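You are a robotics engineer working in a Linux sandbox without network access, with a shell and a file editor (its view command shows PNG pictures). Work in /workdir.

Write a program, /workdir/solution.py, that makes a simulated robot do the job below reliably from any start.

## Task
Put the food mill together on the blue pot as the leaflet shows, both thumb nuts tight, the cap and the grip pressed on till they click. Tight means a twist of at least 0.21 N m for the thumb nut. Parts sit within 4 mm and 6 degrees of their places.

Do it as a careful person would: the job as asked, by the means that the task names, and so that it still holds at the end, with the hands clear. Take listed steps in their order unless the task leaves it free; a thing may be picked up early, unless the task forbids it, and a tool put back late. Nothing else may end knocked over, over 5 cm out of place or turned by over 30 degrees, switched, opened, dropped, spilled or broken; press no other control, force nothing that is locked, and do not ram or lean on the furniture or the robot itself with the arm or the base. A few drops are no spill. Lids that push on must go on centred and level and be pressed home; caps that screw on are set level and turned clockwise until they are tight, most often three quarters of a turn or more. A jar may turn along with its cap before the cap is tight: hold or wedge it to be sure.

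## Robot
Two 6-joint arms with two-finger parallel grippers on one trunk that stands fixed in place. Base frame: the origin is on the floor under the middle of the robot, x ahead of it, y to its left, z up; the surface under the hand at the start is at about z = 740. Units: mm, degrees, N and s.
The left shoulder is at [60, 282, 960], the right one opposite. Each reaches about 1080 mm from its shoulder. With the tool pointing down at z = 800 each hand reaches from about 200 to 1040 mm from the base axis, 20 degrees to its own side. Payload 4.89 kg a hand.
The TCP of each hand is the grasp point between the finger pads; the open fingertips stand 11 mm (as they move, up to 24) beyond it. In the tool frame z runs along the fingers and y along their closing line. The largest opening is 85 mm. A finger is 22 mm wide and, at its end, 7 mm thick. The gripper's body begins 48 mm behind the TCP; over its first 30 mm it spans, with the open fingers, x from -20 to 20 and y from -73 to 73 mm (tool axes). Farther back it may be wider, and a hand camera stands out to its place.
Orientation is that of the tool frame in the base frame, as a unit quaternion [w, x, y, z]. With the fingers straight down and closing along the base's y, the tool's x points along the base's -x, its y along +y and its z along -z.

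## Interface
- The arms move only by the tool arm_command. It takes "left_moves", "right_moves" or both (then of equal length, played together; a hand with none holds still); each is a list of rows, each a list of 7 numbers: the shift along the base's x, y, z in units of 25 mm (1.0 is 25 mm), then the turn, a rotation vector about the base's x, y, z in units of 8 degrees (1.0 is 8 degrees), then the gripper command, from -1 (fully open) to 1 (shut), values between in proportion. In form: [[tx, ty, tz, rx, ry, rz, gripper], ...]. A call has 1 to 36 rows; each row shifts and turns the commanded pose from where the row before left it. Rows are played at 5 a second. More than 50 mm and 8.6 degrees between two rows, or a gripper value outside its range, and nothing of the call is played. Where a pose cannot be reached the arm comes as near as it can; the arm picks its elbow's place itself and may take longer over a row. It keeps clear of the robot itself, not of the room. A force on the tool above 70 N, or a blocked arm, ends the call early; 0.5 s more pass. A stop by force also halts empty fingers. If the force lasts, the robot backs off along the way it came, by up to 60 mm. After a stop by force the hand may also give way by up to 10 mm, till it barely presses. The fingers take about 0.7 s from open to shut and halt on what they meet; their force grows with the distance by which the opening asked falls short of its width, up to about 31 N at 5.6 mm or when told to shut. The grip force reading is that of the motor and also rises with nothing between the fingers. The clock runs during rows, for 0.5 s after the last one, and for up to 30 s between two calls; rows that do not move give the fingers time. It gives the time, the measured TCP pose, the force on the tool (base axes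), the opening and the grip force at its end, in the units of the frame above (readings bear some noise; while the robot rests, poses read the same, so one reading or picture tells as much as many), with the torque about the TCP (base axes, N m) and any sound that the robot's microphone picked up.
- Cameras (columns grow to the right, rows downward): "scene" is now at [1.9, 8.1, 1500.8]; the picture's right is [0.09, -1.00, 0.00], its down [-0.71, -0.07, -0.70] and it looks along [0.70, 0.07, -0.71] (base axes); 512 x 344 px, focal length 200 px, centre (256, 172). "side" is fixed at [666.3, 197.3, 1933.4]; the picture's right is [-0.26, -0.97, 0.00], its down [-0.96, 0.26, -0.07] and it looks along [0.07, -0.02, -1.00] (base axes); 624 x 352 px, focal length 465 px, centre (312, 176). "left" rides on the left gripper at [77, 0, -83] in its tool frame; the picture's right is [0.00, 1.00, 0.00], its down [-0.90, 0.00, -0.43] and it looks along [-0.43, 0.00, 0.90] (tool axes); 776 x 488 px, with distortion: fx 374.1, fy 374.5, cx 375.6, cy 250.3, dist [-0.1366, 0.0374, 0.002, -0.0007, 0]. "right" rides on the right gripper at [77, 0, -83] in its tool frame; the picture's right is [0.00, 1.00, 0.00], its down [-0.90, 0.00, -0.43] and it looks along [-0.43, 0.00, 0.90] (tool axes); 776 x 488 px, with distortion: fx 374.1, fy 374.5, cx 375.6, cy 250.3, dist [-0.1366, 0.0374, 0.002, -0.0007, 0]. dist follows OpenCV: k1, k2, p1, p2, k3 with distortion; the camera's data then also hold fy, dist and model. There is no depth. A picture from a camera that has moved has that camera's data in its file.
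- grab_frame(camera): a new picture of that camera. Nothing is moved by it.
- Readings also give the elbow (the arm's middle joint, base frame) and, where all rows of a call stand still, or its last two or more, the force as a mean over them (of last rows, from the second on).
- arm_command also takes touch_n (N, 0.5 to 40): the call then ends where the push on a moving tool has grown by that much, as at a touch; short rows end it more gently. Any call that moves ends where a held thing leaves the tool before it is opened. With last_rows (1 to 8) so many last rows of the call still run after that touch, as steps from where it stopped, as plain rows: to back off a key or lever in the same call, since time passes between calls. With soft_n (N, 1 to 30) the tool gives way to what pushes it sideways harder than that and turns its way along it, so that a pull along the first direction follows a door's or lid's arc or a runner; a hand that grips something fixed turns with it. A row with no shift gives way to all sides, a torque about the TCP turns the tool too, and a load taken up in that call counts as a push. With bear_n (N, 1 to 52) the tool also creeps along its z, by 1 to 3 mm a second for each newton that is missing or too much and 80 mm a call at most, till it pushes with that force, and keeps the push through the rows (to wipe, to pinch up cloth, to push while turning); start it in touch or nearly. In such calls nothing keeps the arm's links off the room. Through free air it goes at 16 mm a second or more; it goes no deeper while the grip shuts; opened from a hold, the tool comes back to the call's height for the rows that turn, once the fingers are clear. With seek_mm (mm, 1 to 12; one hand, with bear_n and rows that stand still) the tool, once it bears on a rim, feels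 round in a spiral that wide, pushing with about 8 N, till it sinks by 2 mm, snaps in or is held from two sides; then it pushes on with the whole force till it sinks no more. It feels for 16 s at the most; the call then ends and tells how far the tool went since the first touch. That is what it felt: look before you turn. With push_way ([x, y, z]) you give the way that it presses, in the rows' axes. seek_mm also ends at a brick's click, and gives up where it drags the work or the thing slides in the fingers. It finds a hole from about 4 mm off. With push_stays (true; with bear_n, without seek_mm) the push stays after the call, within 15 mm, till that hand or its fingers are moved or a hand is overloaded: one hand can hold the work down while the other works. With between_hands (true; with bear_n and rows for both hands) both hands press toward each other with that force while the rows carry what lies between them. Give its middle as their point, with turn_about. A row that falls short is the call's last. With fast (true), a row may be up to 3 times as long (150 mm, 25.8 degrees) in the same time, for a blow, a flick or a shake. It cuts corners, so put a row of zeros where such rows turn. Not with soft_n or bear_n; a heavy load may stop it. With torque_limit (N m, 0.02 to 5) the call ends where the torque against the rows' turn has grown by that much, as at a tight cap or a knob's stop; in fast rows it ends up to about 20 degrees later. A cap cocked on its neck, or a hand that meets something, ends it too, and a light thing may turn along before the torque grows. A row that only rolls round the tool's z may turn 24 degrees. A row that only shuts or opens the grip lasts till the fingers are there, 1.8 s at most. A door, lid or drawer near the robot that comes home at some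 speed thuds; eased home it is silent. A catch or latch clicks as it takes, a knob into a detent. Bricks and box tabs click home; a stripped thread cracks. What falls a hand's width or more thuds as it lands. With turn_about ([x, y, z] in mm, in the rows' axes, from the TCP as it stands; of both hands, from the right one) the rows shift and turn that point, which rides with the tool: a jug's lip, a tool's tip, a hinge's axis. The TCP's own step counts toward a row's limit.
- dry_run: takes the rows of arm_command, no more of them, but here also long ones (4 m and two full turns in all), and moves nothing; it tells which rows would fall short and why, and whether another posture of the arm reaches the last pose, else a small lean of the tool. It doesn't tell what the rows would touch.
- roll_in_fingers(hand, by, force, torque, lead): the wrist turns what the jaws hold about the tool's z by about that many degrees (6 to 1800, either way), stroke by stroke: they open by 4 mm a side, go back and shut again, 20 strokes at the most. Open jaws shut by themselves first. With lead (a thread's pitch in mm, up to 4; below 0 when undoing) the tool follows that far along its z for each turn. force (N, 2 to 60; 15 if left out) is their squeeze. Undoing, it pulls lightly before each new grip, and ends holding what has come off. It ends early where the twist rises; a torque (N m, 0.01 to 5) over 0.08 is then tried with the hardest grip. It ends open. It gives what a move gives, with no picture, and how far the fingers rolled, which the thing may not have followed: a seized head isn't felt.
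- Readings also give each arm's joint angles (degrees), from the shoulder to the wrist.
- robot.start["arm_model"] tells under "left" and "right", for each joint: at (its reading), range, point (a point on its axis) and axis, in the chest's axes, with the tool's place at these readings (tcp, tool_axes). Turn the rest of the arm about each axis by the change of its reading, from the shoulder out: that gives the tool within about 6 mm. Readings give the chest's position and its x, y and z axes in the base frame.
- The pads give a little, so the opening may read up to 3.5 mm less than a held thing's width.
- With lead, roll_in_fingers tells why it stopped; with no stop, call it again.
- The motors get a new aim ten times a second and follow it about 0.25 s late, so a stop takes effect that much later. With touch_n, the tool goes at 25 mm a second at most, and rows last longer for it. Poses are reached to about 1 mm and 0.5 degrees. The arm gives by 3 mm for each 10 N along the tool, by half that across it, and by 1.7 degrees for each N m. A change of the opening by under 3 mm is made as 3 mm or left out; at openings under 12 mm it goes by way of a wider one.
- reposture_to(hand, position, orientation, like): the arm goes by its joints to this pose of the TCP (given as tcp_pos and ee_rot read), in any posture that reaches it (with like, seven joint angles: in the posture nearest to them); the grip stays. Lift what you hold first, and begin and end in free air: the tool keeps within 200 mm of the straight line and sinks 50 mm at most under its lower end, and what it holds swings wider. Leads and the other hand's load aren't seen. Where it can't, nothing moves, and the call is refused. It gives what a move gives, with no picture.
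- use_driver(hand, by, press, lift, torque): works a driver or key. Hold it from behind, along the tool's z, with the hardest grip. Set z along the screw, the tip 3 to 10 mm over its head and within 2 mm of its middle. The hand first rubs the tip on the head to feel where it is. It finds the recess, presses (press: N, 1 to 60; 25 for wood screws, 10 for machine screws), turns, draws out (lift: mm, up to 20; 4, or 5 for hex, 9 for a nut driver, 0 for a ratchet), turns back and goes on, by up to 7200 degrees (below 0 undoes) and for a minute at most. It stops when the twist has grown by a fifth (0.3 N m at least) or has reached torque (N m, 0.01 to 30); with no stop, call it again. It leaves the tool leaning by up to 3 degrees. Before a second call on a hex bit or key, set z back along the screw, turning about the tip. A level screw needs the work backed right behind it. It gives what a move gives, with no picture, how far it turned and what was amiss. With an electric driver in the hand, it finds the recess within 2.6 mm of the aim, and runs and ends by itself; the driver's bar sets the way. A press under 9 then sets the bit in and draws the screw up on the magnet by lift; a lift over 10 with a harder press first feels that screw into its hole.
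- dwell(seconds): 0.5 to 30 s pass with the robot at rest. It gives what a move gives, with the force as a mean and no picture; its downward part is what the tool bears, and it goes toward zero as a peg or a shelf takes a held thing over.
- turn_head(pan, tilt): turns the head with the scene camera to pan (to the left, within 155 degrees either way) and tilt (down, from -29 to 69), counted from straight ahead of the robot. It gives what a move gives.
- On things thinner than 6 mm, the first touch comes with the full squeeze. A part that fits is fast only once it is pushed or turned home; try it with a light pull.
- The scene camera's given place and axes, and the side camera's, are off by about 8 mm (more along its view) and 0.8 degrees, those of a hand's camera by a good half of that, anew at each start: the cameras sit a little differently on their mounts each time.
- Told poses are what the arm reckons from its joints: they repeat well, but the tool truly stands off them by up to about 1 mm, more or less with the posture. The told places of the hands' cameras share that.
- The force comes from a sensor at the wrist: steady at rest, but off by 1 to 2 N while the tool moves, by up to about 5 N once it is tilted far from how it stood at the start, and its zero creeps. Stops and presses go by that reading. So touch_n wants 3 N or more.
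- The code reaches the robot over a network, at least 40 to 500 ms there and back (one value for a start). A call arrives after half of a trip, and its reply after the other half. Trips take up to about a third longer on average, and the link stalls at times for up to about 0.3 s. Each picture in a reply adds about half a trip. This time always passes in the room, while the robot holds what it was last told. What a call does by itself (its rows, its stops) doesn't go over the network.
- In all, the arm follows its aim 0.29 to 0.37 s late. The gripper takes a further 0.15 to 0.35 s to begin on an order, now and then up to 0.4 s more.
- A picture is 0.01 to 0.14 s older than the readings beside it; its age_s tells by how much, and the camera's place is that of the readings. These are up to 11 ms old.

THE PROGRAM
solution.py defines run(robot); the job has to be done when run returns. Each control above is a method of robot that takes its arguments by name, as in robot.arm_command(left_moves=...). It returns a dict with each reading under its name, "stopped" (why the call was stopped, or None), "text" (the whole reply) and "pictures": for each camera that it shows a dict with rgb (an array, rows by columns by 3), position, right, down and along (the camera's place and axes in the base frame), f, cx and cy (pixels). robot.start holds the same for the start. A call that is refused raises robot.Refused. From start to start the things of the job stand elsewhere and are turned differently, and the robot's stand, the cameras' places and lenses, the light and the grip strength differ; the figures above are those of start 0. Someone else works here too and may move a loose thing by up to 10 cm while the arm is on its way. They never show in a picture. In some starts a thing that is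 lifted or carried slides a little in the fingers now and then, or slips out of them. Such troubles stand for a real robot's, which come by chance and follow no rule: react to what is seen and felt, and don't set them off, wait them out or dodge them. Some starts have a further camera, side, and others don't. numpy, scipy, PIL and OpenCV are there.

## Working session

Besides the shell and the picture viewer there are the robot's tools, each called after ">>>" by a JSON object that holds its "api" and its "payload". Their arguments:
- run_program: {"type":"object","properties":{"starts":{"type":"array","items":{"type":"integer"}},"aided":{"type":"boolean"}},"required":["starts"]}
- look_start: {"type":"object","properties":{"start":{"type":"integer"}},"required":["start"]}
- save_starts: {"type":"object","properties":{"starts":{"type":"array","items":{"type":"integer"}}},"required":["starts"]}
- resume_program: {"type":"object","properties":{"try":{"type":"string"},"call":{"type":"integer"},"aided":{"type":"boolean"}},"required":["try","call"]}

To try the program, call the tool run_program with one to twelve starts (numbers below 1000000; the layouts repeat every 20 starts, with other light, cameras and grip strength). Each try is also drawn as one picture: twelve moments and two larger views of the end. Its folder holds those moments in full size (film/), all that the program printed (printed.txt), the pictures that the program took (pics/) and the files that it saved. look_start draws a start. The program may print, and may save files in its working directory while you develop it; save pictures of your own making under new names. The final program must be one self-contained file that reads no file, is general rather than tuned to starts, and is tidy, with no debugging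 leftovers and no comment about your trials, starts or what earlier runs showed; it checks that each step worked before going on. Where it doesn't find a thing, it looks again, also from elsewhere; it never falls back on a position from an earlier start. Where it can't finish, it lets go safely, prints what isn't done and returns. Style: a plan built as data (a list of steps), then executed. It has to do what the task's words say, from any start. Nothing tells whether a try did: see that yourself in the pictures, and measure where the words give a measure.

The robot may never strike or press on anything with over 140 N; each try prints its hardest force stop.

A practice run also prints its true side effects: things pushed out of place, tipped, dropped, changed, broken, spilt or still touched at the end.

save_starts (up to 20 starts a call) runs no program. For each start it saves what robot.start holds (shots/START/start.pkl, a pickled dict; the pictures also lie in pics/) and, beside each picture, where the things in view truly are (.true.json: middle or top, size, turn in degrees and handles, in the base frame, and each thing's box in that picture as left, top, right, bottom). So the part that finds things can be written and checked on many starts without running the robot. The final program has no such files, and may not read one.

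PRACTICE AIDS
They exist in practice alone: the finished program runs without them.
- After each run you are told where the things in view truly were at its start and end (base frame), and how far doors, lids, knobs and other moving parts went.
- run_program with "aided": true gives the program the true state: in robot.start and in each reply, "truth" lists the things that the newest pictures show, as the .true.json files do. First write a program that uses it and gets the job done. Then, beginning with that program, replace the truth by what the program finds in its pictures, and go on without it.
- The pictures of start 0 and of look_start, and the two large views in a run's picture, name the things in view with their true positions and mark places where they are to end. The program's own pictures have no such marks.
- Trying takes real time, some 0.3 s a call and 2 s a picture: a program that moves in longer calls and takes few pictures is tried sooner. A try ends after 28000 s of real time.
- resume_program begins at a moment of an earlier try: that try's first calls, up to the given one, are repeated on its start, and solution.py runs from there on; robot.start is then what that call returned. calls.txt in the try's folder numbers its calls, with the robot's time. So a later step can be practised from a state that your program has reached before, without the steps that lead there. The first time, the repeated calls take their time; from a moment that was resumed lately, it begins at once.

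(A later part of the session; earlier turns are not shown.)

```bash
cd /workdir; cat src/40_find.py src/50_hand.py src/80_run.py
```

```text
# ----------------------------------------------------------------------------------------------
# Finding things on the table
# ----------------------------------------------------------------------------------------------

RESTS = {       # how a thing can lie, the likeliest way first: how far it leans, and to which of its sides
    "sweeper": [(0, 0), (115.3, 7)], "spring": [(0, 0), (90, 0)], "collar": [(0, 0), (90, 0)],
    "bar": [(0, 0), (90, 90), (177.2, 0)], "nut": [(0, 0), (180, 0), (90, 0), (44.5, 0)],
    "crank": [(0, 0), (90, 87), (90, -87), (165.6, 180)], "cap": [(0, 0), (90, 0), (180, 0)],
    "grip": [(83.7, 0), (0, 0), (180, 0)],
}
SYMMETRY = {"pot": 180, "bar": 180, "bowl": 360, "sweeper": 360, "crank": 360}
STEEL, RED = (-0.21, 0.35, 0.1), (0.66, 0.26, -0.78)
TINTS = {       # against the table's wood: the logarithms of red / green, blue / green and green
    "crank": RED, "cap": RED, "nut": (-0.21, 0.37, -0.7), "grip": (0.1, -0.12, -0.18),
    "collar": (-0.2, 0.34, 0.38), "spring": (-0.16, 0.32, -0.27), "bowl": (-0.18, 0.33, -0.34),
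}
ON_TABLE = (6, 6, 0, 0, 0, 6)       # the slack of a thing that is known to rest on the table
SURE = 0.3                          # the merit from which a thing counts as found


class Thing:
    """A thing in the room. Its pose is None at first; while it is `lost`, that is where it last was."""

    def __init__(self, name):
        self.name, self.kind = name, name.split()[-1]
        self.solids = SHAPES[self.kind]
        self.cloud = surface(self.solids, 5.0)
        self.size = np.linalg.norm(self.cloud, axis=1).max()
        self.span = np.ptp(self.cloud, axis=0)[:2].min()
        self.middle = (self.cloud.min(0) + self.cloud.max(0)) / 2
        tilts = [turn(y=angle) @ turn(z=-side) for angle, side in RESTS.get(self.kind, [(0, 0)])]
        self.rests = [raised(tilt, TABLE - self.foot(tilt)) for tilt in tilts]
        self.pose, self.lost = None, True
        self.berth = None       # where it was last taken from the table

    def foot(self, pose):
        """The height of the thing's lowest point at a pose."""
        return apply(pose, self.cloud)[:, 2].min()

    def yaws(self, rest, step):
        """The turns about the vertical that make a difference to the thing as it rests."""
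        return np.arange(0, SYMMETRY.get(self.kind, 360 if 10 < lean(rest) < 170 else 1), step)

    def others(self, things):
        return [other for other in things if other is not self and other.pose is not None]

    def screens(self, things, pose):
        """What of the other things might hide this one at a pose."""
        return [(other.solids, other.pose) for other in self.others(things)
                if apart(other.pose, pose) < self.size + 2.5 * other.size]

    def tint(self, pose, views, screens):
        """The colour that the views show where the thing would be, well inside its outline."""
        tints = []
        for view in views:
            points = apply(pose, self.cloud[::1 + len(self.cloud) // 300])
            for solids, place in [(self.solids, pose), *screens]:
                points = points[~blocked(solids, place, points, view.eye)]
            if len(points) > 10:
                points = 0.75 * points + 0.25 * points.mean(0)
                seen = view.unhidden(view.pixels(points))
                tints += [np.median(view.tints(points[seen]), 0)] if seen.sum() > 10 else []
        return np.median(tints, 0) if tints else np.ones(3)

    def sighting(self, pose, views, things, slack=ON_TABLE):
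        """Fits the thing from a guess. Returns how well it matches there, and the pose."""
        screens = self.screens(things, pose)
        pose, support = fit(self.solids, pose, views, slack, screens)
        tint = np.array(TINTS.get(self.kind, STEEL))
        miss = (self.tint(pose, views, screens) - tint) / ([0.06, 0.06, 0.3] + 0.25 * np.abs(tint))
        return support * math.exp(-0.5 * miss @ miss), pose


class Chart:
    """The edges that views show over a patch of the table, laid out on one level after another."""

    def __init__(self, views, low, high, cell):
        self.views, self.cell = views, cell
        axes = [np.arange(a, b, cell) for a, b in zip(low, high)]
        self.grid = np.stack(np.meshgrid(*axes, [TABLE], indexing="ij"), -1)[:, :, 0]
        self.layers = {}

    def layer(self, level):
        if level not in self.layers:
            total, count = 0.0, 0.5
            for view in self.views:
                pixels = view.pixels(self.grid + [0, 0, 2 * self.cell * level])
                edge = edge_field(view.colours(pixels))
                seen = ndimage.binary_erosion(view.unhidden(pixels))
                total, count = total + seen * edge / (np.abs(edge) + 0.06 ** 2), count + seen
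            self.layers[level] = ndimage.gaussian_filter(total / count, 0.7).astype(np.complex64)
        return self.layers[level]

    def score(self, points, tangents):
        """For each cell: how well an outline, shifted there, lies along edges."""
        total = np.zeros(self.grid.shape[:2], np.float32)
        cells = np.round((points - [0, 0, TABLE]) / self.cell / [1, 1, 2]).astype(int)
        for (i, j, level), (x, y, _) in zip(cells, tangents):
            here = np.s_[max(-i, 0):-i if i > 0 else None, max(-j, 0):-j if j > 0 else None]
            there = np.s_[max(i, 0):i if i < 0 else None, max(j, 0):j if j < 0 else None]
            total[here] -= (self.layer(level)[there] * complex(y, -x) ** 2).real
        return total / len(cells)

    def matches(self, thing, rest, things, count):
        """The free places at which the thing's outline from above lies best along edges."""
        points, tangents, weights = edges_seen(thing.solids, rest, np.array([1.0, 2.0, 5e3]), 3.0)
        pick = np.unique(np.searchsorted(weights.cumsum(), np.arange(0.5, 100) / 100 * weights.sum()))
        poses = [turn(z=yaw) @ rest for yaw in thing.yaws(rest, math.degrees(2.5 * self.cell / thing.size))]
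        best, which = np.full(self.grid.shape[:2], -1.0), 0
        for k, pose in enumerate(poses):
            score = self.score(apply(pose, points[pick]), tangents[pick] @ pose[:3, :3].T)
            best, which = np.maximum(best, score), np.where(score > best, k, which)
        peaks = np.argwhere(best == ndimage.maximum_filter(best, 5 + int(thing.size / self.cell)))
        places = (shift(*self.grid[peak][:2]) @ poses[which[peak]]
                  for peak in sorted(map(tuple, peaks), key=lambda peak: -best[peak]))
        return itertools.islice((pose for pose in places if vacant(thing, pose, things)), count)

    def find(self, wanted, things, every_rest=False):
        """Gives each wanted thing the pose that matches best, the surest first."""
        sightings = [(*thing.sighting(pose, self.views, things), thing)
                     for thing in wanted for rest in thing.rests[:None if every_rest else 1]
                     for pose in self.matches(thing, rest, things, 8)]
        for merit, pose, thing in sorted(sightings, key=lambda sighting: -sighting[0]):
            if merit > SURE and thing.lost and vacant(thing, pose, things):
                thing.pose, thing.lost = pose, False

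    def bare(self):
        """The cells in which some view shows wood."""
        return np.any([view.unhidden(view.pixels(self.grid))
                       & (np.abs(view.tints(self.grid)) < [0.09, 0.15, 0.5]).all(-1)
                       for view in self.views], 0)

    def table_sides(self, inset):
        """Lines (a, b, c), set in from the table's edges; a x + b y + c is below 0 inside of them."""
        labels, _ = ndimage.label(ndimage.binary_opening(self.bare, iterations=2))
        top = labels == np.bincount(labels[labels > 0]).argmax()
        return ConvexHull(self.grid[top][:, :2]).equations + [0, 0, inset]

    def find_leaflet(self, leaflet):
        """The leaflet's stand is where no view shows wood, with wood before it and at its sides."""
        around = np.mgrid[-40:41, -40:41, 0:1].reshape(3, 81, 81).transpose(1, 2, 0) * self.cell
        best = 0.6
        for yaw in range(0, 360, 3):
            x, y, _ = apply(turn(z=-yaw), around).transpose(2, 0, 1)
            under = (np.abs(x) < 210) & (y > 0) & (y < 100)
            beside = (np.abs(x) < 250) & (y > -25) & (y < 100) & ~under
            kernel = beside / beside.sum() - under / under.sum()
            score = cv2.filter2D(self.bare.astype(np.float32), -1, kernel, borderType=cv2.BORDER_CONSTANT)
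            if score.max() > best:
                best = score.max()
                leaflet.pose = shift(*self.grid.reshape(-1, 3)[score.argmax()]) @ turn(z=yaw)
                leaflet.lost = False


def vacant(thing, pose, things):
    """Is there no other thing over the spot where the thing would have its middle?"""
    middle = apply(pose, thing.middle)[:2]
    return all(np.linalg.norm(apply(other.pose, other.cloud)[:, :2] - middle, axis=1).min() > 6
               for other in thing.others(things) if not other.lost)


# ----------------------------------------------------------------------------------------------
# The arms
# ----------------------------------------------------------------------------------------------

DOWN = turn(y=180)
OPENINGS = (0.0, 8.8, 19.2, 29.2, 42.4, 64.4, OPEN)
GRIPPER_ORDERS = (1.0, 0.8, 0.55, 0.3, 0.0, -0.5, -1.0)
STRETCH = 806.0         # how far a wrist is taken from its shoulder at the most


class Setback(Exception):
    """Something did not go as planned."""


def tool_at(x, y, z, yaw=0.0):
    """The tool pointing down; with no yaw its camera is on the robot's side."""
    return shift(x, y, z) @ turn(z=yaw) @ DOWN


def between(start, end, pace, pivot=np.eye(4), long_way=False):
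    """Poses from one to another, in steps that fit a row. The frame `pivot`, given in the tool's,
    goes straight, and as much of the turn as can be is made about the vertical."""
    a, b = start @ pivot, end @ pivot
    _, _, z, w = Rotation.from_matrix(b[:3, :3] @ a[:3, :3].T).as_quat()
    spin = wrap(2 * math.degrees(math.atan2(z, w)))
    spin -= math.copysign(360, spin) * long_way
    rest = offset(a, turn(z=-spin) @ b)[3:]
    way = b[:3, 3] - a[:3, 3]
    angle = math.hypot(spin, np.linalg.norm(rest))
    length = np.linalg.norm(way) + math.radians(angle) * np.linalg.norm(pivot[:3, 3])
    count = max(1, math.ceil(max(length / pace, angle / 8)))
    return [nudged(nudged(a, np.r_[way, rest] * k / count), np.r_[0, 0, 0, 0, 0, spin * k / count])
            @ inv(pivot) for k in range(1, count + 1)]


def thinned(poses, pace):
    """As few of the poses after the first as keep the steps within a row."""
    rows = [poses[0]]
    for pose, following in zip(poses[1:], poses[2:]):
        step = offset(rows[-1], following)
        if np.linalg.norm(step[:3]) > pace or np.linalg.norm(step[3:]) > 8:
            rows.append(pose)
    return [*rows[1:], poses[-1]]


def leg(start, end, pace):
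    return between(start, end, pace) if np.abs(offset(start, end)).max() > 0.1 else []


class Hand:
    """One arm: its readings, the pose that it was last told (`aim`), its camera and its load."""

    def __init__(self, robot, name):
        self.robot, self.name = robot, name
        self.side = 1 if name == "left" else -1
        self.base = np.array([60.0, 420.0 * self.side, 960.0])
        self.home = tool_at(500, 470 * self.side, 1100)
        self.mount = TOLD_MOUNT
        self.load, self.hold = None, np.eye(4)      # the thing held, and its pose in the tool's frame
        self.heard = ""
        self.read(robot.start)
        self.aim, self.opening = self.pose, OPEN

    def read(self, reply):
        w, x, y, z = reply[self.name + "_ee_rot"]
        self.pose = shift(*reply[self.name + "_tcp_pos"])
        self.pose[:3, :3] = Rotation.from_quat([x, y, z, w]).as_matrix()
        self.width = float(np.clip(reply[self.name + "_width"], 0, OPEN))
        self.stopped = reply.get("stopped") or ""
        self.heard += " ".join(line for line in reply.get("text", "").splitlines() if line.startswith("heard"))

    def wrist(self, tools):
        """For poses of the tool: the centres of the wrist's three joints, from the tool toward
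        the forearm, and the angle of the last joint."""
        right, left, ahead, place = np.moveaxis(np.asarray(tools)[..., :3, :], -1, 0)
        last = place - 242.1 * ahead
        x, y, _ = np.moveaxis(last - self.base, -1, 0)
        bearing = np.arctan2(y, x) + self.side * np.arcsin(134.2 / np.maximum(np.hypot(x, y), 135.0))
        across = np.stack([-np.sin(bearing), np.cos(bearing), 0 * bearing], -1)
        link = unit(np.cross(ahead, across))
        roll = np.degrees(np.arctan2((link * left).sum(-1), -(link * right).sum(-1)))
        middle = last - 100.0 * link
        return (last, middle, middle + 134.2 * self.side * across), roll

    def stretch(self, tools):
        return np.linalg.norm(self.wrist(tools)[0][2] - self.base, axis=-1)

    def spare(self, tools):
        """By how many mm the arm could stretch further at these poses; below 0 if it can't."""
        stretch, roll = self.stretch(tools), self.wrist(tools)[1]
        return np.min([STRETCH - stretch, stretch - 250, 10 * (165 - np.abs(roll))], 0)

    def drawn_in(self, tools):
        """The poses, each shifted toward the shoulder as far as the arm's length demands."""
        tools = np.array(tools)
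        for _ in range(3):
            arm = self.wrist(tools)[0][2] - self.base
            beyond = np.maximum(np.linalg.norm(arm, axis=-1) - STRETCH + 1, 0)
            tools[..., :2, 3] -= beyond[..., None] * unit(arm[..., :2])
        return tools

    def balls(self, tools, carried):
        """For each pose: the balls `carried`, given in the tool's frame, and those of the arm."""
        tools = np.asarray(tools)
        joints, _ = self.wrist(tools)
        forearm = [joints[2] + share * (self.base - joints[2]) for share in (0.1, 0.2, 0.3, 0.4)]
        centres = np.einsum("nij,kj->nki", tools[:, :3, :3], carried[:, :3]) + tools[:, None, :3, 3]
        centres = np.concatenate([centres, np.stack([*joints, *forearm], 1)], 1)
        return centres, np.r_[carried[:, 3], [62.0] * 3, [50.0] * 4]

    def play(self, poses, opening=None, **options):
        """Runs through the poses, a row each. Tells whether a touch that was asked for ended that."""
        self.opening = self.opening if opening is None else opening
        order = float(np.interp(self.opening, OPENINGS, GRIPPER_ORDERS))
        for first in range(0, len(poses), 36):
            path, before = [self.aim, *poses[first:first + 36]], self.pose
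            rows = [[*map(float, offset(a, b) / [25, 25, 25, 8, 8, 8]), order]
                    for a, b in zip(path, path[1:])]
            self.read(self.robot.arm_command(**{self.name + "_moves": rows}, **options))
            cut_short = self.stopped or "bear_n" in options
            self.aim = nudged(self.aim, offset(before, self.pose)) if cut_short else path[-1]
            if self.load is not None and (self.width < 1.0 or "left the tool" in self.stopped):
                load, self.load = self.load, None
                load.pose, load.lost = shift(*(self.pose @ self.hold)[:2, 3]) @ load.rests[0], True
                raise Setback(f"the {load.name} slipped out of the fingers")
            if self.stopped and not options:
                raise Setback(self.stopped)
            if self.stopped:
                return True
        return False

    def move(self, goal, pace=40.0, **options):
        return self.play(between(self.aim, goal, pace), **options)

    def feel_to(self, goal, near=10.0):
        """Moves toward a pose until the tool meets something, slowly for the last `near` mm."""
        way = offset(goal, self.aim)
        length = np.linalg.norm(way[:3])
        if length > near + 2 and self.move(nudged(goal, way * near / length), pace=5, touch_n=5):
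            return True
        return self.move(goal, pace=1.5, touch_n=4)

    def set_fingers(self, opening):
        self.play([self.aim] * 3, opening)

    def look(self):
        """A picture. Later moves count from the pose that it was taken at."""
        view = View(self.robot.grab_frame(camera=self.name)["pictures"][self.name], self, self.width)
        self.aim = view.tool
        return view


# ----------------------------------------------------------------------------------------------
# The plan
# ----------------------------------------------------------------------------------------------

PLAN = [
    ("survey",),
    ("make_room",),
    ("place", "bowl"),
    ("place", "disc"),
    ("place", "sweeper"),
    ("place", "spring"),
    ("place", "collar"),
    ("place", "bar"),
    ("place", "first nut"),
    ("tighten", "first nut"),
    ("place", "second nut"),
    ("tighten", "second nut"),
    ("true_up",),
    ("place", "crank"),
    ("place", "grip"),
    ("press", "grip"),      # before the cap, which this push would lever off again
    ("place", "cap"),
    ("press", "cap"),
    ("look_over",),
    ("stand_clear",),
]
TRIES = 10


def carry_out(bench, action, *parts):
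    """Tries a step until it works. Returns None, or what went wrong the last time."""
    trouble = None
    for _ in range(TRIES):
        try:
            if trouble:
                bench.recover()
            return getattr(bench, action)(*parts)
        except (Setback, bench.robot.Refused) as setback:
            trouble = str(setback)
    return trouble


def run(robot):
    bench = Bench(robot)
    for number, step in enumerate(PLAN):
        if trouble := carry_out(bench, *step):
            carry_out(bench, "recover")
            carry_out(bench, "stand_clear")
            print(f"Stopped, as {trouble}. Not done:", "; ".join(map(" ".join, PLAN[number:-1])))
            return
    print("The food mill is put together.")
```

```bash
cd /workdir; cat src/10_geometry.py src/20_shapes.py
```

```text
import functools
import itertools
import math
from typing import NamedTuple

import cv2
import numpy as np
from scipy import ndimage
from scipy.optimize import least_squares
from scipy.spatial import ConvexHull, cKDTree
from scipy.spatial.transform import Rotation


# ----------------------------------------------------------------------------------------------
# Poses: 4 x 4 matrices, in mm; angles are in degrees
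# ----------------------------------------------------------------------------------------------

def shift(x=0.0, y=0.0, z=0.0):
    pose = np.eye(4)
    pose[:3, 3] = x, y, z
    return pose


def turn(x=0.0, y=0.0, z=0.0):
    """The turn by a rotation vector."""
    pose = np.eye(4)
    pose[:3, :3] = cv2.Rodrigues(np.radians([x, y, z], dtype=float))[0]
    return pose


def inv(pose):
    return np.linalg.inv(pose)


def apply(pose, points):
    return np.asarray(points, float) @ pose[:3, :3].T + pose[:3, 3]


def unit(vectors):
    return vectors / (np.linalg.norm(vectors, axis=-1, keepdims=True) + 1e-12)


def wrap(angle):
    return (angle + 180.0) % 360.0 - 180.0


def heading(pose, axis=0):
    return math.degrees(math.atan2(pose[1, axis], pose[0, axis]))


def lean(pose):
    """The angle between a pose's z and the vertical."""
    return math.degrees(math.acos(np.clip(pose[2, 2], -1, 1)))


def offset(start, end):
    """The shift and the rotation vector that lead from one pose to another."""
    spin = Rotation.from_matrix(end[:3, :3] @ start[:3, :3].T).as_rotvec(degrees=True)
    return np.r_[end[:3, 3] - start[:3, 3], spin]


def nudged(pose, step):
    """The pose after a shift and a turn about its own origin; undoes offset()."""
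    moved = turn(*step[3:]) @ pose
    moved[:3, 3] = pose[:3, 3] + step[:3]
    return moved


def raised(pose, height):
    return shift(z=height) @ pose


def apart(a, b):
    """The level distance between two poses."""
    return math.hypot(*(a[:2, 3] - b[:2, 3]))


# ----------------------------------------------------------------------------------------------
# Solids. Each tells its edges as seen from an eye, which rays it blocks, how far points are from
# it, and gives points spread over its surface.
# ----------------------------------------------------------------------------------------------

CREASE, OUTLINE = 0.4, 1.0      # how much an edge inside a silhouette counts, and one on it
SKIN = 0.4                      # a ray is not blocked by the surface that it starts from


def spaced(a, b, step):
    """From a to b, both included, in steps no longer than `step`."""
    return np.linspace(a, b, 1 + max(1, math.ceil(np.linalg.norm(np.subtract(b, a)) / step)))


def line(a, b, step):
    a, b = np.asarray(a, float), np.asarray(b, float)
    count = max(1, round(np.linalg.norm(b - a) / step))
    share = (np.arange(count)[:, None] + 0.5) / count
    return a + share * (b - a), np.tile(unit(b - a), (count, 1))


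def stack(curves):
    points, tangents, weights = zip(*curves)
    weights = [np.broadcast_to(w, len(p)) for w, p in zip(weights, points)]
    return np.vstack(points), np.vstack(tangents), np.concatenate(weights)


class Box:
    def __init__(self, xs, ys, zs, at=np.eye(4), drawn=True):
        self.low, self.high = np.array([sorted(xs), sorted(ys), sorted(zs)], float).T
        self.at, self.drawn = at, drawn

    def edges(self, eye, step):
        facing = np.array([eye < self.low, eye > self.high])
        bounds = np.array([self.low, self.high])
        curves = []
        for axis in range(3):
            u, v = (axis + 1) % 3, (axis + 2) % 3
            for i, j in ((0, 0), (0, 1), (1, 0), (1, 1)):
                ends = bounds.copy()
                ends[:, u], ends[:, v] = bounds[i, u], bounds[j, v]
                lit = int(facing[i, u]) + int(facing[j, v])
                curves.append((*line(*ends, step), (0.0, OUTLINE, CREASE)[lit]))
        return stack(curves)

    def blocks(self, starts, ways):
        ways = np.where(np.abs(ways) < 1e-9, 1e-9, ways)
        a, b = (self.low - starts) / ways, (self.high - starts) / ways
        enter, leave = np.minimum(a, b).max(1), np.maximum(a, b).min(1)
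        return (leave > SKIN) & (leave > enter + 0.05)

    def gap(self, points):
        beyond = np.maximum(self.low - points, points - self.high)
        return np.linalg.norm(np.maximum(beyond, 0), axis=-1)

    def surface(self, step):
        axes = [spaced(low, high, step) for low, high in zip(self.low, self.high)]
        points = np.stack(np.meshgrid(*axes), -1).reshape(-1, 3)
        return points[((points == self.low) | (points == self.high)).any(1)]


class Lathe:
    """A turned solid. Its section is a loop of (radius, height) that runs up the outer side."""

    def __init__(self, section, at=np.eye(4), drawn=True):
        self.at, self.drawn = at, drawn
        self.a = np.array(section, float)
        self.b = np.roll(self.a, -1, 0)
        self.normals = unit((self.b - self.a)[:, ::-1] * [1, -1])

    def edges(self, eye, step):
        away, bearing = math.hypot(eye[0], eye[1]) + 1e-9, math.atan2(eye[1], eye[0])
        curves = []
        for k, ((r, z), (r2, z2)) in enumerate(zip(self.a, self.b)):
            before, after = self.normals[k - 1], self.normals[k]
            if r > 0:
                count = max(8, round(2 * math.pi * r / step))
                angle = np.arange(count) * 2 * math.pi / count
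                cos, sin = np.cos(angle), np.sin(angle)
                sight = np.c_[eye[0] * cos + eye[1] * sin - r, np.full(count, eye[2] - z)]
                lit = (sight @ before > 0).astype(int) + (sight @ after > 0)
                weight = np.array([0.0, OUTLINE, CREASE * (before @ after < 0.8)])[lit]
                curves.append((np.c_[r * cos, r * sin, np.full(count, z)],
                               np.c_[-sin, cos, np.zeros(count)], weight))
            if abs(after[0]) > 1e-3 and max(r, r2) > 0:
                cos = (r - after[1] * (eye[2] - z) / after[0]) / away
                for side in (-1, 1):
                    angle = bearing + side * math.acos(np.clip(cos, -1, 1))
                    out = np.array([math.cos(angle), math.sin(angle)])
                    seen = abs(cos) < 1 and after[0] > 0
                    curves.append((*line([*out * r, z], [*out * r2, z2], step), OUTLINE * seen))
        return stack(curves)

    def blocks(self, starts, ways):
        hit = np.zeros(len(starts), bool)
        rise = np.where(np.abs(ways[:, 2]) < 1e-9, 1e-9, ways[:, 2])
        for (r, z), (r2, z2) in zip(self.a, self.b):
            if z == z2:
                t = (z - starts[:, 2]) / rise
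                radius = np.linalg.norm(starts[:, :2] + t[:, None] * ways[:, :2], axis=1)
                hit |= (t > SKIN) & (radius > min(r, r2)) & (radius < max(r, r2))
            elif max(r, r2) > 0:
                slope = (r2 - r) / (z2 - z)
                here = r + slope * (starts[:, 2] - z)
                a = (ways[:, :2] ** 2).sum(1) - (slope * rise) ** 2 + 1e-12
                b = (starts[:, :2] * ways[:, :2]).sum(1) - here * slope * rise
                root = b * b - a * ((starts[:, :2] ** 2).sum(1) - here ** 2)
                for side in (-1, 1):
                    t = (side * np.sqrt(np.abs(root)) - b) / a
                    share = (starts[:, 2] + t * rise - z) / (z2 - z)
                    hit |= (root > 1e-6) & (t > SKIN) & (share > 0) & (share < 1)
        return hit

    def gap(self, points):
        flat = np.stack([np.hypot(points[..., 0], points[..., 1]), points[..., 2]], -1)[..., None, :]
        along = self.b - self.a
        share = np.clip(((flat - self.a) * along).sum(-1) / (along ** 2).sum(-1), 0, 1)
        return np.linalg.norm(flat - self.a - share[..., None] * along, axis=-1).min(-1)

    def surface(self, step):
        rings = []
        for r, z in np.vstack([spaced(a, b, step)[:-1] for a, b in zip(self.a, self.b)]):
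            angle = np.linspace(0, 2 * math.pi, 2 + round(2 * math.pi * r / step))[:-1]
            rings.append(np.c_[r * np.cos(angle), r * np.sin(angle), np.full(len(angle), z)])
        return np.vstack(rings)


class Blade(Lathe):
    """A spiral plate that climbs from `low` to `high` over `sweep` degrees, starting at x."""

    def __init__(self, inner, outer, low, high, sweep):
        super().__init__([(inner, 0), (outer, 0), (outer, high), (inner, high)])
        self.inner, self.outer, self.low, self.high = inner, outer, low, high
        self.sweep = math.radians(sweep)

    def point(self, radius, angle):
        height = self.low + (self.high - self.low) * angle / self.sweep
        return np.stack([radius * np.cos(angle), radius * np.sin(angle), height], -1)

    def edges(self, eye, step):
        angle = np.linspace(0, self.sweep, round(self.outer * self.sweep / step))
        rim = self.point(self.outer, angle)
        curves = [(rim, unit(self.point(self.outer, angle + 1e-3) - rim), OUTLINE)]
        for end in (0.0, self.sweep):
            ends = self.point(self.inner, end), self.point(self.outer, end)
            curves.append((*line(*ends, step), OUTLINE))
        return stack(curves)

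    def blocks(self, starts, ways):
        hit = np.zeros(len(starts), bool)
        rise = np.where(np.abs(ways[:, 2]) < 1e-9, 1e-9, ways[:, 2])
        for height in np.linspace(self.low, self.high, 12):
            t = (height - starts[:, 2]) / rise
            x, y = (starts[:, :2] + t[:, None] * ways[:, :2]).T
            angle, radius = np.arctan2(y, x) % (2 * math.pi), np.hypot(x, y)
            level = np.abs(self.point(1.0, angle)[:, 2] - height) < 1.3
            hit |= (t > 5) & level & (radius < self.outer) & (angle < self.sweep)
        return hit

    def surface(self, step):
        return np.vstack([self.point(r, spaced(0.0, self.sweep, step / r))
                          for r in spaced(self.inner, self.outer, step)])


class Lines:
    """Straight edges that are always in sight, with no body behind them."""
    at, drawn = np.eye(4), True

    def __init__(self, ends):
        self.ends = ends

    def edges(self, eye, step):
        return stack([(*line(a, b, step), OUTLINE) for a, b in self.ends])

    def blocks(self, starts, ways):
        return np.zeros(len(starts), bool)

    def surface(self, step):
        return np.vstack([spaced(a, b, step) for a, b in self.ends])


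def rod(radius, low, high, **more):
    return Lathe([(0, low), (radius, low), (radius, high), (0, high)], **more)


def tube(inner, outer, height, **more):
    return Lathe([(inner, 0), (outer, 0), (outer, height), (inner, height)], **more)


def surface(solids, step):
    return np.vstack([apply(solid.at, solid.surface(step)) for solid in solids])


def blocked(solids, pose, points, eye):
    """Which of the points do these solids, standing at `pose`, hide from the eye?"""
    hidden = np.zeros(len(points), bool)
    for solid in solids:
        back = inv(pose @ solid.at)
        starts = apply(back, points)
        hidden |= solid.blocks(starts, unit(apply(back, eye) - starts))
    return hidden


def gap(solids, pose, points):
    return np.min([solid.gap(apply(inv(pose @ solid.at), points)) for solid in solids], 0)


# ----------------------------------------------------------------------------------------------
# The shapes of the hand and of the things. A part's origin is under its axis, at its foot.
# ----------------------------------------------------------------------------------------------

TABLE = 740.0
OPEN = 85.2
SIDES = (-1, 1)
TOLD_MOUNT = shift(76.9, 0, -83.8) @ turn(y=-25.53) @ turn(z=90)     # the camera, in the tool's frame


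def tip_reach(width):
    """How far the fingertips stand beyond the TCP at an opening."""
    return math.sqrt(57.15 ** 2 - (width / 2 - 5.2) ** 2) - 32.6


def pad_outline(shank):
    """The sharp edges of the open fingers in their camera; of the outer ones, `shank` mm."""
    ends = []
    for side in SIDES:
        inner, outer = side * 43.06, side * 49.73
        ends += [((-11.07, inner, -25), (-11.07, inner, 7.5)), ((-7, inner, 11.5), (7, inner, 11.5)),
                 ((10.3, inner + side, 9.6), (10.3, outer - side, 9.6)),
                 ((11.07, outer, 7.5), (11.07, outer, 7.5 - shank))]
    return [Lines(ends)]


def hand_solids(width):
    """What of the hand its own camera sees, a little oversize."""
    tip, half = tip_reach(width), width / 2
    solids = [Box((-30, 30), (-75, 75), (-80, -47))]
    for side in SIDES:
        for wide, near, far, back, front in ((11.7, -0.3, 8, tip - 38, tip + 1.2),
                                             (9, 7, 17, tip - 40, tip - 8),
                                             (19, -0.3, 42, -50, tip - 37)):
            solids.append(Box((-wide, wide), (side * (half + near), side * (half + far)), (back, front)))
    return solids


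@functools.cache
def hand_balls(width):
    """The whole hand as balls: rows of centre and radius."""
    tip, half = tip_reach(width), width / 2
    chains = [((0, 0, -105), (0, 0, -240), 44), ((77, 0, -88), (35, 0, -150), 25),
              ((-50, 0, -135), (-50, 0, -200), 32)]
    for side in SIDES:
        pad, knuckle = side * (half + 3.7), side * (54 + 0.16 * half)
        chains += [((x, pad, tip - 4), (x, pad, tip - 36), 4.2) for x in (-7, 0, 7)]
        chains += [((x, side * (half + 8), tip - 47), (x, side * 13, -78), 10) for x in (-10, 10)]
        chains += [((0, side * (half + 8), tip - 20), (0, side * (half + 11), tip - 42), 8),
                   ((0, side * (half + 22), tip - 51), (0, knuckle, -64 - 0.56 * half), 12)]
    return np.array([(*centre, radius) for a, b, radius in chains for centre in spaced(a, b, 1.2 * radius)])


def along_x(y, z):
    return shift(0, y, z) @ turn(y=90)


def along_y(x, z):
    return shift(x, 0, z) @ turn(x=-90)


SHAPES = {
    "leaflet": [Box((-210, 210), (0, 323), (-0.5, 0), at=shift(z=1.5) @ turn(x=55))],
    "pot": [
        Lathe([(0, 0), (85, 0), (88.5, 6), (89.5, 85), (86.5, 85), (86.5, 10), (85.5, 6.5), (83, 4),
               (79.5, 3), (0, 3)]),
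        *[rod(4.5, -23, 23, at=along_y(122 * side, 73.2)) for side in SIDES],
        *[rod(4.5, *sorted((86 * side, 110 * side)), at=along_x(34.6 * y, 73.2))
          for side in SIDES for y in SIDES],
        *[rod(5, -8, 8, drawn=False, at=shift(118 * x, 30 * y, 73.2) @ turn(z=45 * x * y) @ turn(x=90))
          for x in SIDES for y in SIDES]],
    "bowl": [
        Lathe([(53, 0), (63, 0), (84, 36.7), (96.2, 36.7), (96.2, 39.8), (84.2, 39.8), (99.1, 80.5),
               (95.7, 80.5), (81, 40), (60.7, 7), (60.7, 3.5), (53, 3.5)]),
        *[Box((99 * side, 123 * side), (-13.7, 13.7), (76, 80)) for side in SIDES],
        *[rod(3, 80, 101, at=shift(110 * side)) for side in SIDES],
        Box((-8, 8), (-114, -95), (64, 72), drawn=False),
        Lathe([(0, -188), (8.6, -188), (11.6, -183), (11.6, -124), (8.5, -114), (0, -114)], at=along_y(0, 68.5))],
    "disc": [Lathe([(0, 0), (59.7, 0), (59.7, 2.8), (6, 2.8), (6, 20), (4, 23), (0, 23)])],
    "sweeper": [
        Lathe([(0, 0), (17, 0), (17, 30), (14, 34.2), (4.95, 34.2), (4.95, 89), (0, 89)]),
        Box((-3.35, 3.35), (-3.35, 3.35), (89, 106)), rod(2.5, 106, 117), Blade(17, 56, 3, 25.2, 332)],
    "spring": [tube(7.4, 9.5, 28)],
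    "collar": [tube(5.85, 14, 11.3)],
    "bar": [
        Box((-124, 124), (-12, 12), (0, 10)), tube(5.8, 12, 16),
        *[rod(3.87, 9.99, 10, at=shift(110 * side)) for side in SIDES]],
    "nut": [Lathe([(4, 0), (9, 0), (9, 6), (15.1, 6), (15.1, 15.7), (13.6, 17), (4, 17)])],
    "crank": [
        Box((-12, 12), (-12, 12), (0, 16)), Box((12, 81.5), (-8.4, 8.4), (0.4, 9.5)),
        rod(4, 9.5, 36, at=shift(70)), Box((-3.86, 3.86), (-3.86, 3.86), (15.99, 16))],
    "grip": [Lathe([(4, 0), (12, 0), (12, 28), (15.6, 32.5), (15.6, 39.3), (13.1, 43.2), (0, 46),
                    (0, 26), (4, 26)])],
    "cap": [Lathe([(0, 0), (10.9, 0), (10.9, 14.7), (8, 17.1), (0, 19)])],
}
```

```bash
cd /workdir; cat src/30_fit.py
```

```text
# ----------------------------------------------------------------------------------------------
# Fitting shapes to the edges in pictures
# ----------------------------------------------------------------------------------------------

def picture_pose(picture):
    pose = shift(*picture["position"])
    axes = np.array([picture["right"], picture["down"], picture["along"]], float).T
    pose[:3, :3] = Rotation.from_matrix(axes).as_matrix()
    return pose


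def edge_field(image):
    """The relative contrast at each pixel as a complex number, whose angle is twice the direction
    across the edge, so that a step from dark to light and one from light to dark are alike."""
    slope = cv2.Sobel(image, -1, 1, 0) + 1j * cv2.Sobel(image, -1, 0, 1)
    return (slope ** 2).sum(-1) / (8 * (cv2.blur(image.mean(-1), (5, 5)) + 30)) ** 2


class View:
    """A picture from a hand's camera, with the pose of the tool and its opening at the time."""

    def __init__(self, picture, hand, width):
        self.hand, self.width = hand, width
        self.tool = picture_pose(picture) @ inv(TOLD_MOUNT)
        self.image = cv2.GaussianBlur(picture["rgb"].astype(np.float32), (0, 0), 0.7)
        self.focal = np.array([picture["f"], picture.get("fy", picture["f"])])
        self.centre = np.array([picture["cx"], picture["cy"]])
        self.lens = picture.get("dist", np.zeros(5))
        self.open = np.ones(self.image.shape[:2], np.uint8)
        for solid in hand_solids(width):
            hull = cv2.convexHull(self.pixels(apply(self.tool, solid.surface(10))).astype(np.int32))
            cv2.fillConvexPoly(self.open, hull, 0)
        self.open = cv2.erode(self.open, np.ones((7, 7), np.uint8), borderValue=0)

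    @property
    def pose(self):
        return self.tool @ self.hand.mount

    @property
    def eye(self):
        return self.pose[:3, 3]

    def pixels(self, points):
        local = apply(inv(self.pose), points)
        depth = np.maximum(local[..., 2], 1.0)
        x, y = np.clip(local[..., 0] / depth, -2, 2), np.clip(local[..., 1] / depth, -2, 2)
        k1, k2, p1, p2, k3 = self.lens
        r2 = x * x + y * y
        scale = 1 + r2 * (k1 + r2 * (k2 + r2 * k3))
        bent = np.stack([x * scale + 2 * p1 * x * y + p2 * (r2 + 2 * x * x),
                         y * scale + 2 * p2 * x * y + p1 * (r2 + 2 * y * y)], -1)
        return bent * self.focal + self.centre

    def framed(self, pixels):
        return np.all((pixels > 3) & (pixels < np.array(self.image.shape[1::-1]) - 4), -1)

    def unhidden(self, pixels):
        """Which pixels lie in the picture and beside the hand?"""
        return self.sample(self.open, pixels, cv2.INTER_NEAREST) > 0

    def colours(self, pixels):
        return self.sample(self.image, pixels, cv2.INTER_CUBIC)

    def ridges(self):
        """The picture's edges, thinned and evened out, as complex numbers (see `edge_field`)."""
        edges = edge_field(self.image)
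        edges /= cv2.dilate(np.abs(edges), np.ones((5, 5))) + 0.04 ** 2
        return np.pad(ndimage.gaussian_filter(edges[1:-1, 1:-1], 0.8), 1)

    def shades(self, points):
        red, green, blue = np.moveaxis(np.log(self.colours(self.pixels(points)).clip(0) + 8), -1, 0)
        return np.stack([red - green, blue - green, green], -1)

    def tints(self, points):
        """The shades at points against the wood's, which is the warmest colour around."""
        way = self.pose[:3, 2]
        around = np.mgrid[-200:201:10, -200:201:10, 0:1].reshape(3, -1).T
        around = around + self.eye + way * (TABLE - self.eye[2]) / way[2]
        shades = self.shades(around[self.unhidden(self.pixels(around))])
        warmth = shades[:, 0] - shades[:, 1]
        return self.shades(points) - np.median(shades[warmth >= np.percentile(warmth, 60)], 0)

    @staticmethod
    def sample(image, pixels, method):
        grid = np.asarray(pixels if pixels.ndim == 3 else pixels[None], np.float32)
        values = cv2.remap(image, grid, None, method, borderMode=cv2.BORDER_REPLICATE)
        return values if pixels.ndim == 3 else values[0]


def edges_seen(solids, pose, eye, step):
    """The points, tangents and weights of a shape's edges that show from an eye, in its frame."""
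    curves = []
    for solid in solids:
        if solid.drawn:
            points, tangents, weights = solid.edges(apply(inv(pose @ solid.at), eye), step)
            curves.append((apply(solid.at, points), tangents @ solid.at[:3, :3].T, weights))
    points, tangents, weights = stack(curves)
    keep = weights > 0
    keep[keep] = ~blocked(solids, pose, apply(pose, points[keep]), eye)
    return points[keep], tangents[keep], weights[keep]


class Trace:
    """The visible edge points of a shape in one view. `screens` are what else may hide them."""

    def __init__(self, solids, pose, view, screens=()):
        middle = apply(pose, surface(solids[:1], 50).mean(0))
        step = 3.0 * np.linalg.norm(view.eye - middle) / view.focal[0]
        points, tangents, weights = edges_seen(solids, pose, view.eye, step)
        keep = view.framed(view.pixels(apply(pose, points)))
        for others, place in screens:
            keep[keep] = ~blocked(others, place, apply(pose, points[keep]), view.eye)
        self.view = view
        self.points, self.tangents, self.weights = points[keep], tangents[keep], weights[keep]

    def project(self, pose):
        """The edge points' pixels and the directions across the edges there."""
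        points = apply(pose, self.points)
        pixels = self.view.pixels(points)
        along = unit(self.view.pixels(points + 0.1 * self.tangents @ pose[:3, :3].T) - pixels)
        return pixels, along[:, ::-1] * [1, -1]

    def score(self, poses):
        """For each of many poses near the first one: the weight of the points that lie along edges."""
        some = np.s_[::1 + len(self.points) // 250]
        across = self.project(poses[0])[1][some] @ [1, -1j]
        points = self.points[some] @ poses[:, :3, :3].transpose(0, 2, 1) + poses[:, None, :3, 3]
        column, row = np.moveaxis(np.rint(self.view.pixels(points)).astype(int), -1, 0)
        height, width = self.view.ridges.shape
        edges = self.view.ridges[row.clip(0, height - 1), column.clip(0, width - 1)]
        return (edges @ (self.weights[some] * across ** 2)).real * some.step

    def match(self, pose, reach):
        """For each point: how far across the picture's edge lies, in pixels, and how clear it is."""
        pixels, across = self.project(pose)
        if not len(pixels):
            return np.zeros(0), np.zeros(0), across
        taps = np.arange(-reach - 1.5, reach + 1.6, 0.5)
        strip = self.view.colours(pixels[:, None] + taps[None, :, None] * across[:, None])
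        level = strip.mean((1, 2))[:, None] + 30.0
        slope = np.linalg.norm(strip[:, 2:] - strip[:, :-2], axis=2) / level
        left, middle, right = slope[:, :-2], slope[:, 1:-1], slope[:, 2:]
        peak = (middle >= left) & (middle > right)
        merit = peak * np.sqrt(middle) * np.exp(-0.5 * (taps[2:-2] / reach) ** 2)
        best = np.arange(len(pixels)), merit.argmax(1)
        bend = np.minimum(left[best] - 2 * middle[best] + right[best], -1e-6)
        miss = taps[2:-2][best[1]] + 0.25 * (left[best] - right[best]) / bend
        clear = np.clip((middle[best] - 0.02) / 0.10, 0, 1) * peak[best]
        return np.where(peak[best], miss, 0.0), clear, across

    def equations(self, pose, reach):
        """Weighted rows of the fit: the pull of a shift of each point, and what it misses."""
        miss, clear, across = self.match(pose, reach)
        points = apply(pose, self.points)
        pixels = self.view.pixels(points)
        pull = np.stack([((self.view.pixels(points + 0.1 * axis) - pixels) * across).sum(1) / 0.1
                         for axis in np.eye(3)], 1)
        weight = np.sqrt(self.weights * clear) / (1 + (miss / (0.3 * reach)) ** 2)
        return points, pull * weight[:, None], miss * weight

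    def support(self, pose, within=1.2):
        """The weight of the points that lie on an edge of the picture, and that of all."""
        miss, clear, _ = self.match(pose, 2.0)
        return np.array([(self.weights * clear * (np.abs(miss) < within)).sum(), self.weights.sum()])


def traces_of(solids, pose, views, screens):
    return [Trace(solids, pose, view, [(hand_solids(view.width), view.tool), *screens])
            for view in views]


def levers(points, pull, pivot, axes=np.eye(3)):
    """How the misses answer a shift along `axes` and a turn about them at `pivot`."""
    return np.c_[pull @ axes, np.radians(np.cross(points - pivot, pull)) @ axes]


def search(traces, pose, slack, about):
    """Tries many steps from a pose, in units of the slack, and closes in on the best."""
    dice, total = np.random.default_rng(0), sum(trace.weights.sum() for trace in traces) + 5.0
    best = np.zeros((1, 6))
    for spread in (1.0, 0.3, 0.1, 0.05):
        strides = dice.normal(size=(900, 6)) * np.where(dice.random((900, 6)) < 0.15, 1.0, spread)
        steps = np.vstack([best, np.repeat(best, 900 // len(best), 0) + strides * (slack > 0)])
        moves = np.tile(np.eye(4), (len(steps), 1, 1))
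        moves[:, :3, 3] = (steps * slack)[:, :3]
        moves[:, :3, :3] = Rotation.from_rotvec((steps * slack)[:, 3:], degrees=True).as_matrix()
        poses = about @ moves @ inv(about) @ pose
        order = np.argsort(0.004 * (steps ** 2).sum(1) - sum(trace.score(poses) for trace in traces) / total)
        best = steps[order[:12]]
    return poses[order[0]], best[0]


def fit(solids, pose, views, slack, screens=(), about=None):
    """Pulls a shape onto its edges. `slack` is how far it may be off along and about the axes of
    the frame `about`. Returns the pose and the share of its edges that the pictures bear out."""
    about = shift(*pose[:3, 3]) if about is None else about
    axes, pivot, slack = about[:3, :3], about[:3, 3], np.asarray(slack, float)
    pose, moved = search(traces_of(solids, pose, views, screens), pose, slack, about)
    traces = traces_of(solids, pose, views, screens)
    for reach in (3, 3, 2, 2, 1.5, 1.5):
        rows = [trace.equations(pose, reach) for trace in traces]
        lever = np.vstack([levers(points, pull, pivot, axes) for points, pull, _ in rows]) * slack
        miss = np.concatenate([row[2] for row in rows])
        step = np.linalg.solve(lever.T @ lever + np.eye(6), lever.T @ miss - moved)
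        moved = moved + step
        pose = about @ shift(*(step * slack)[:3]) @ turn(*(step * slack)[3:]) @ inv(about) @ pose
    good, total = sum(trace.support(pose) for trace in traces)
    return pose, good / (total + 5.0)


def seat_camera(hand, views):
    """A first calibration, from the outline of the open fingers: they are dark in every view."""
    brightest = np.max([view.image[..., 0] for view in views], 0)
    dark = brightest < 0.55 * np.median(brightest)
    outside = ndimage.distance_transform_edt(~dark) - ndimage.distance_transform_edt(dark)
    outline = apply(views[0].tool, surface(pad_outline(4), 1.0))

    def misses(step):
        hand.mount = TOLD_MOUNT @ shift(*step)
        return ndimage.map_coordinates(outside, views[0].pixels(outline).T[::-1], order=1, mode="nearest")

    step = np.zeros(3)
    for scale in (8.0, 3.0, 1.5):
        step = least_squares(misses, step, loss="cauchy", f_scale=scale).x
    hand.mount = TOLD_MOUNT @ shift(*step)


def calibrate(hands, views, things, reaches):
    """Finds how the cameras truly sit on the hands, from the fingers and from things that stand
    on the table. The things' places are refined along with that."""
    slack = np.array([(5, 5, 7, 0.5, 0.5, 0.5)] * len(hands) + [(5, 5, 0, 0, 0, 5)] * len(things))
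    for reach in reaches:
        traces = [(None, Trace(pad_outline(30), view.tool, view)) for view in views]
        for thing in things:
            screens = thing.screens(things, thing.pose)
            traces += [(thing, trace) for trace in traces_of(thing.solids, thing.pose, views, screens)]
        for _ in range(3):
            normal, target = np.eye(slack.size), np.zeros(slack.size)
            target[:6 * len(hands)] = np.ravel([offset(hand.mount, TOLD_MOUNT) / slack[0] for hand in hands])
            for thing, trace in traces:
                view = trace.view
                points, pull, miss = trace.equations(thing.pose if thing else view.tool, reach)
                lever = np.zeros((len(points), *slack.shape))
                lever[:, hands.index(view.hand)] = -levers(points, pull, view.eye, view.tool[:3, :3])
                if thing:
                    lever[:, len(hands) + things.index(thing)] = levers(points, pull, thing.pose[:3, 3])
                lever = (lever * slack).reshape(len(points), slack.size)
                share = 1 / max(1, len(points) / 150) if thing else len(hands) / len(views)
                normal += share * lever.T @ lever
                target += share * lever.T @ miss
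            steps = np.linalg.solve(normal, target).reshape(-1, 6) * slack
            for hand, step in zip(hands, steps):
                hand.mount = nudged(hand.mount, step)
            for thing, step in zip(things, steps[len(hands):]):
                thing.pose = nudged(thing.pose, step)
```

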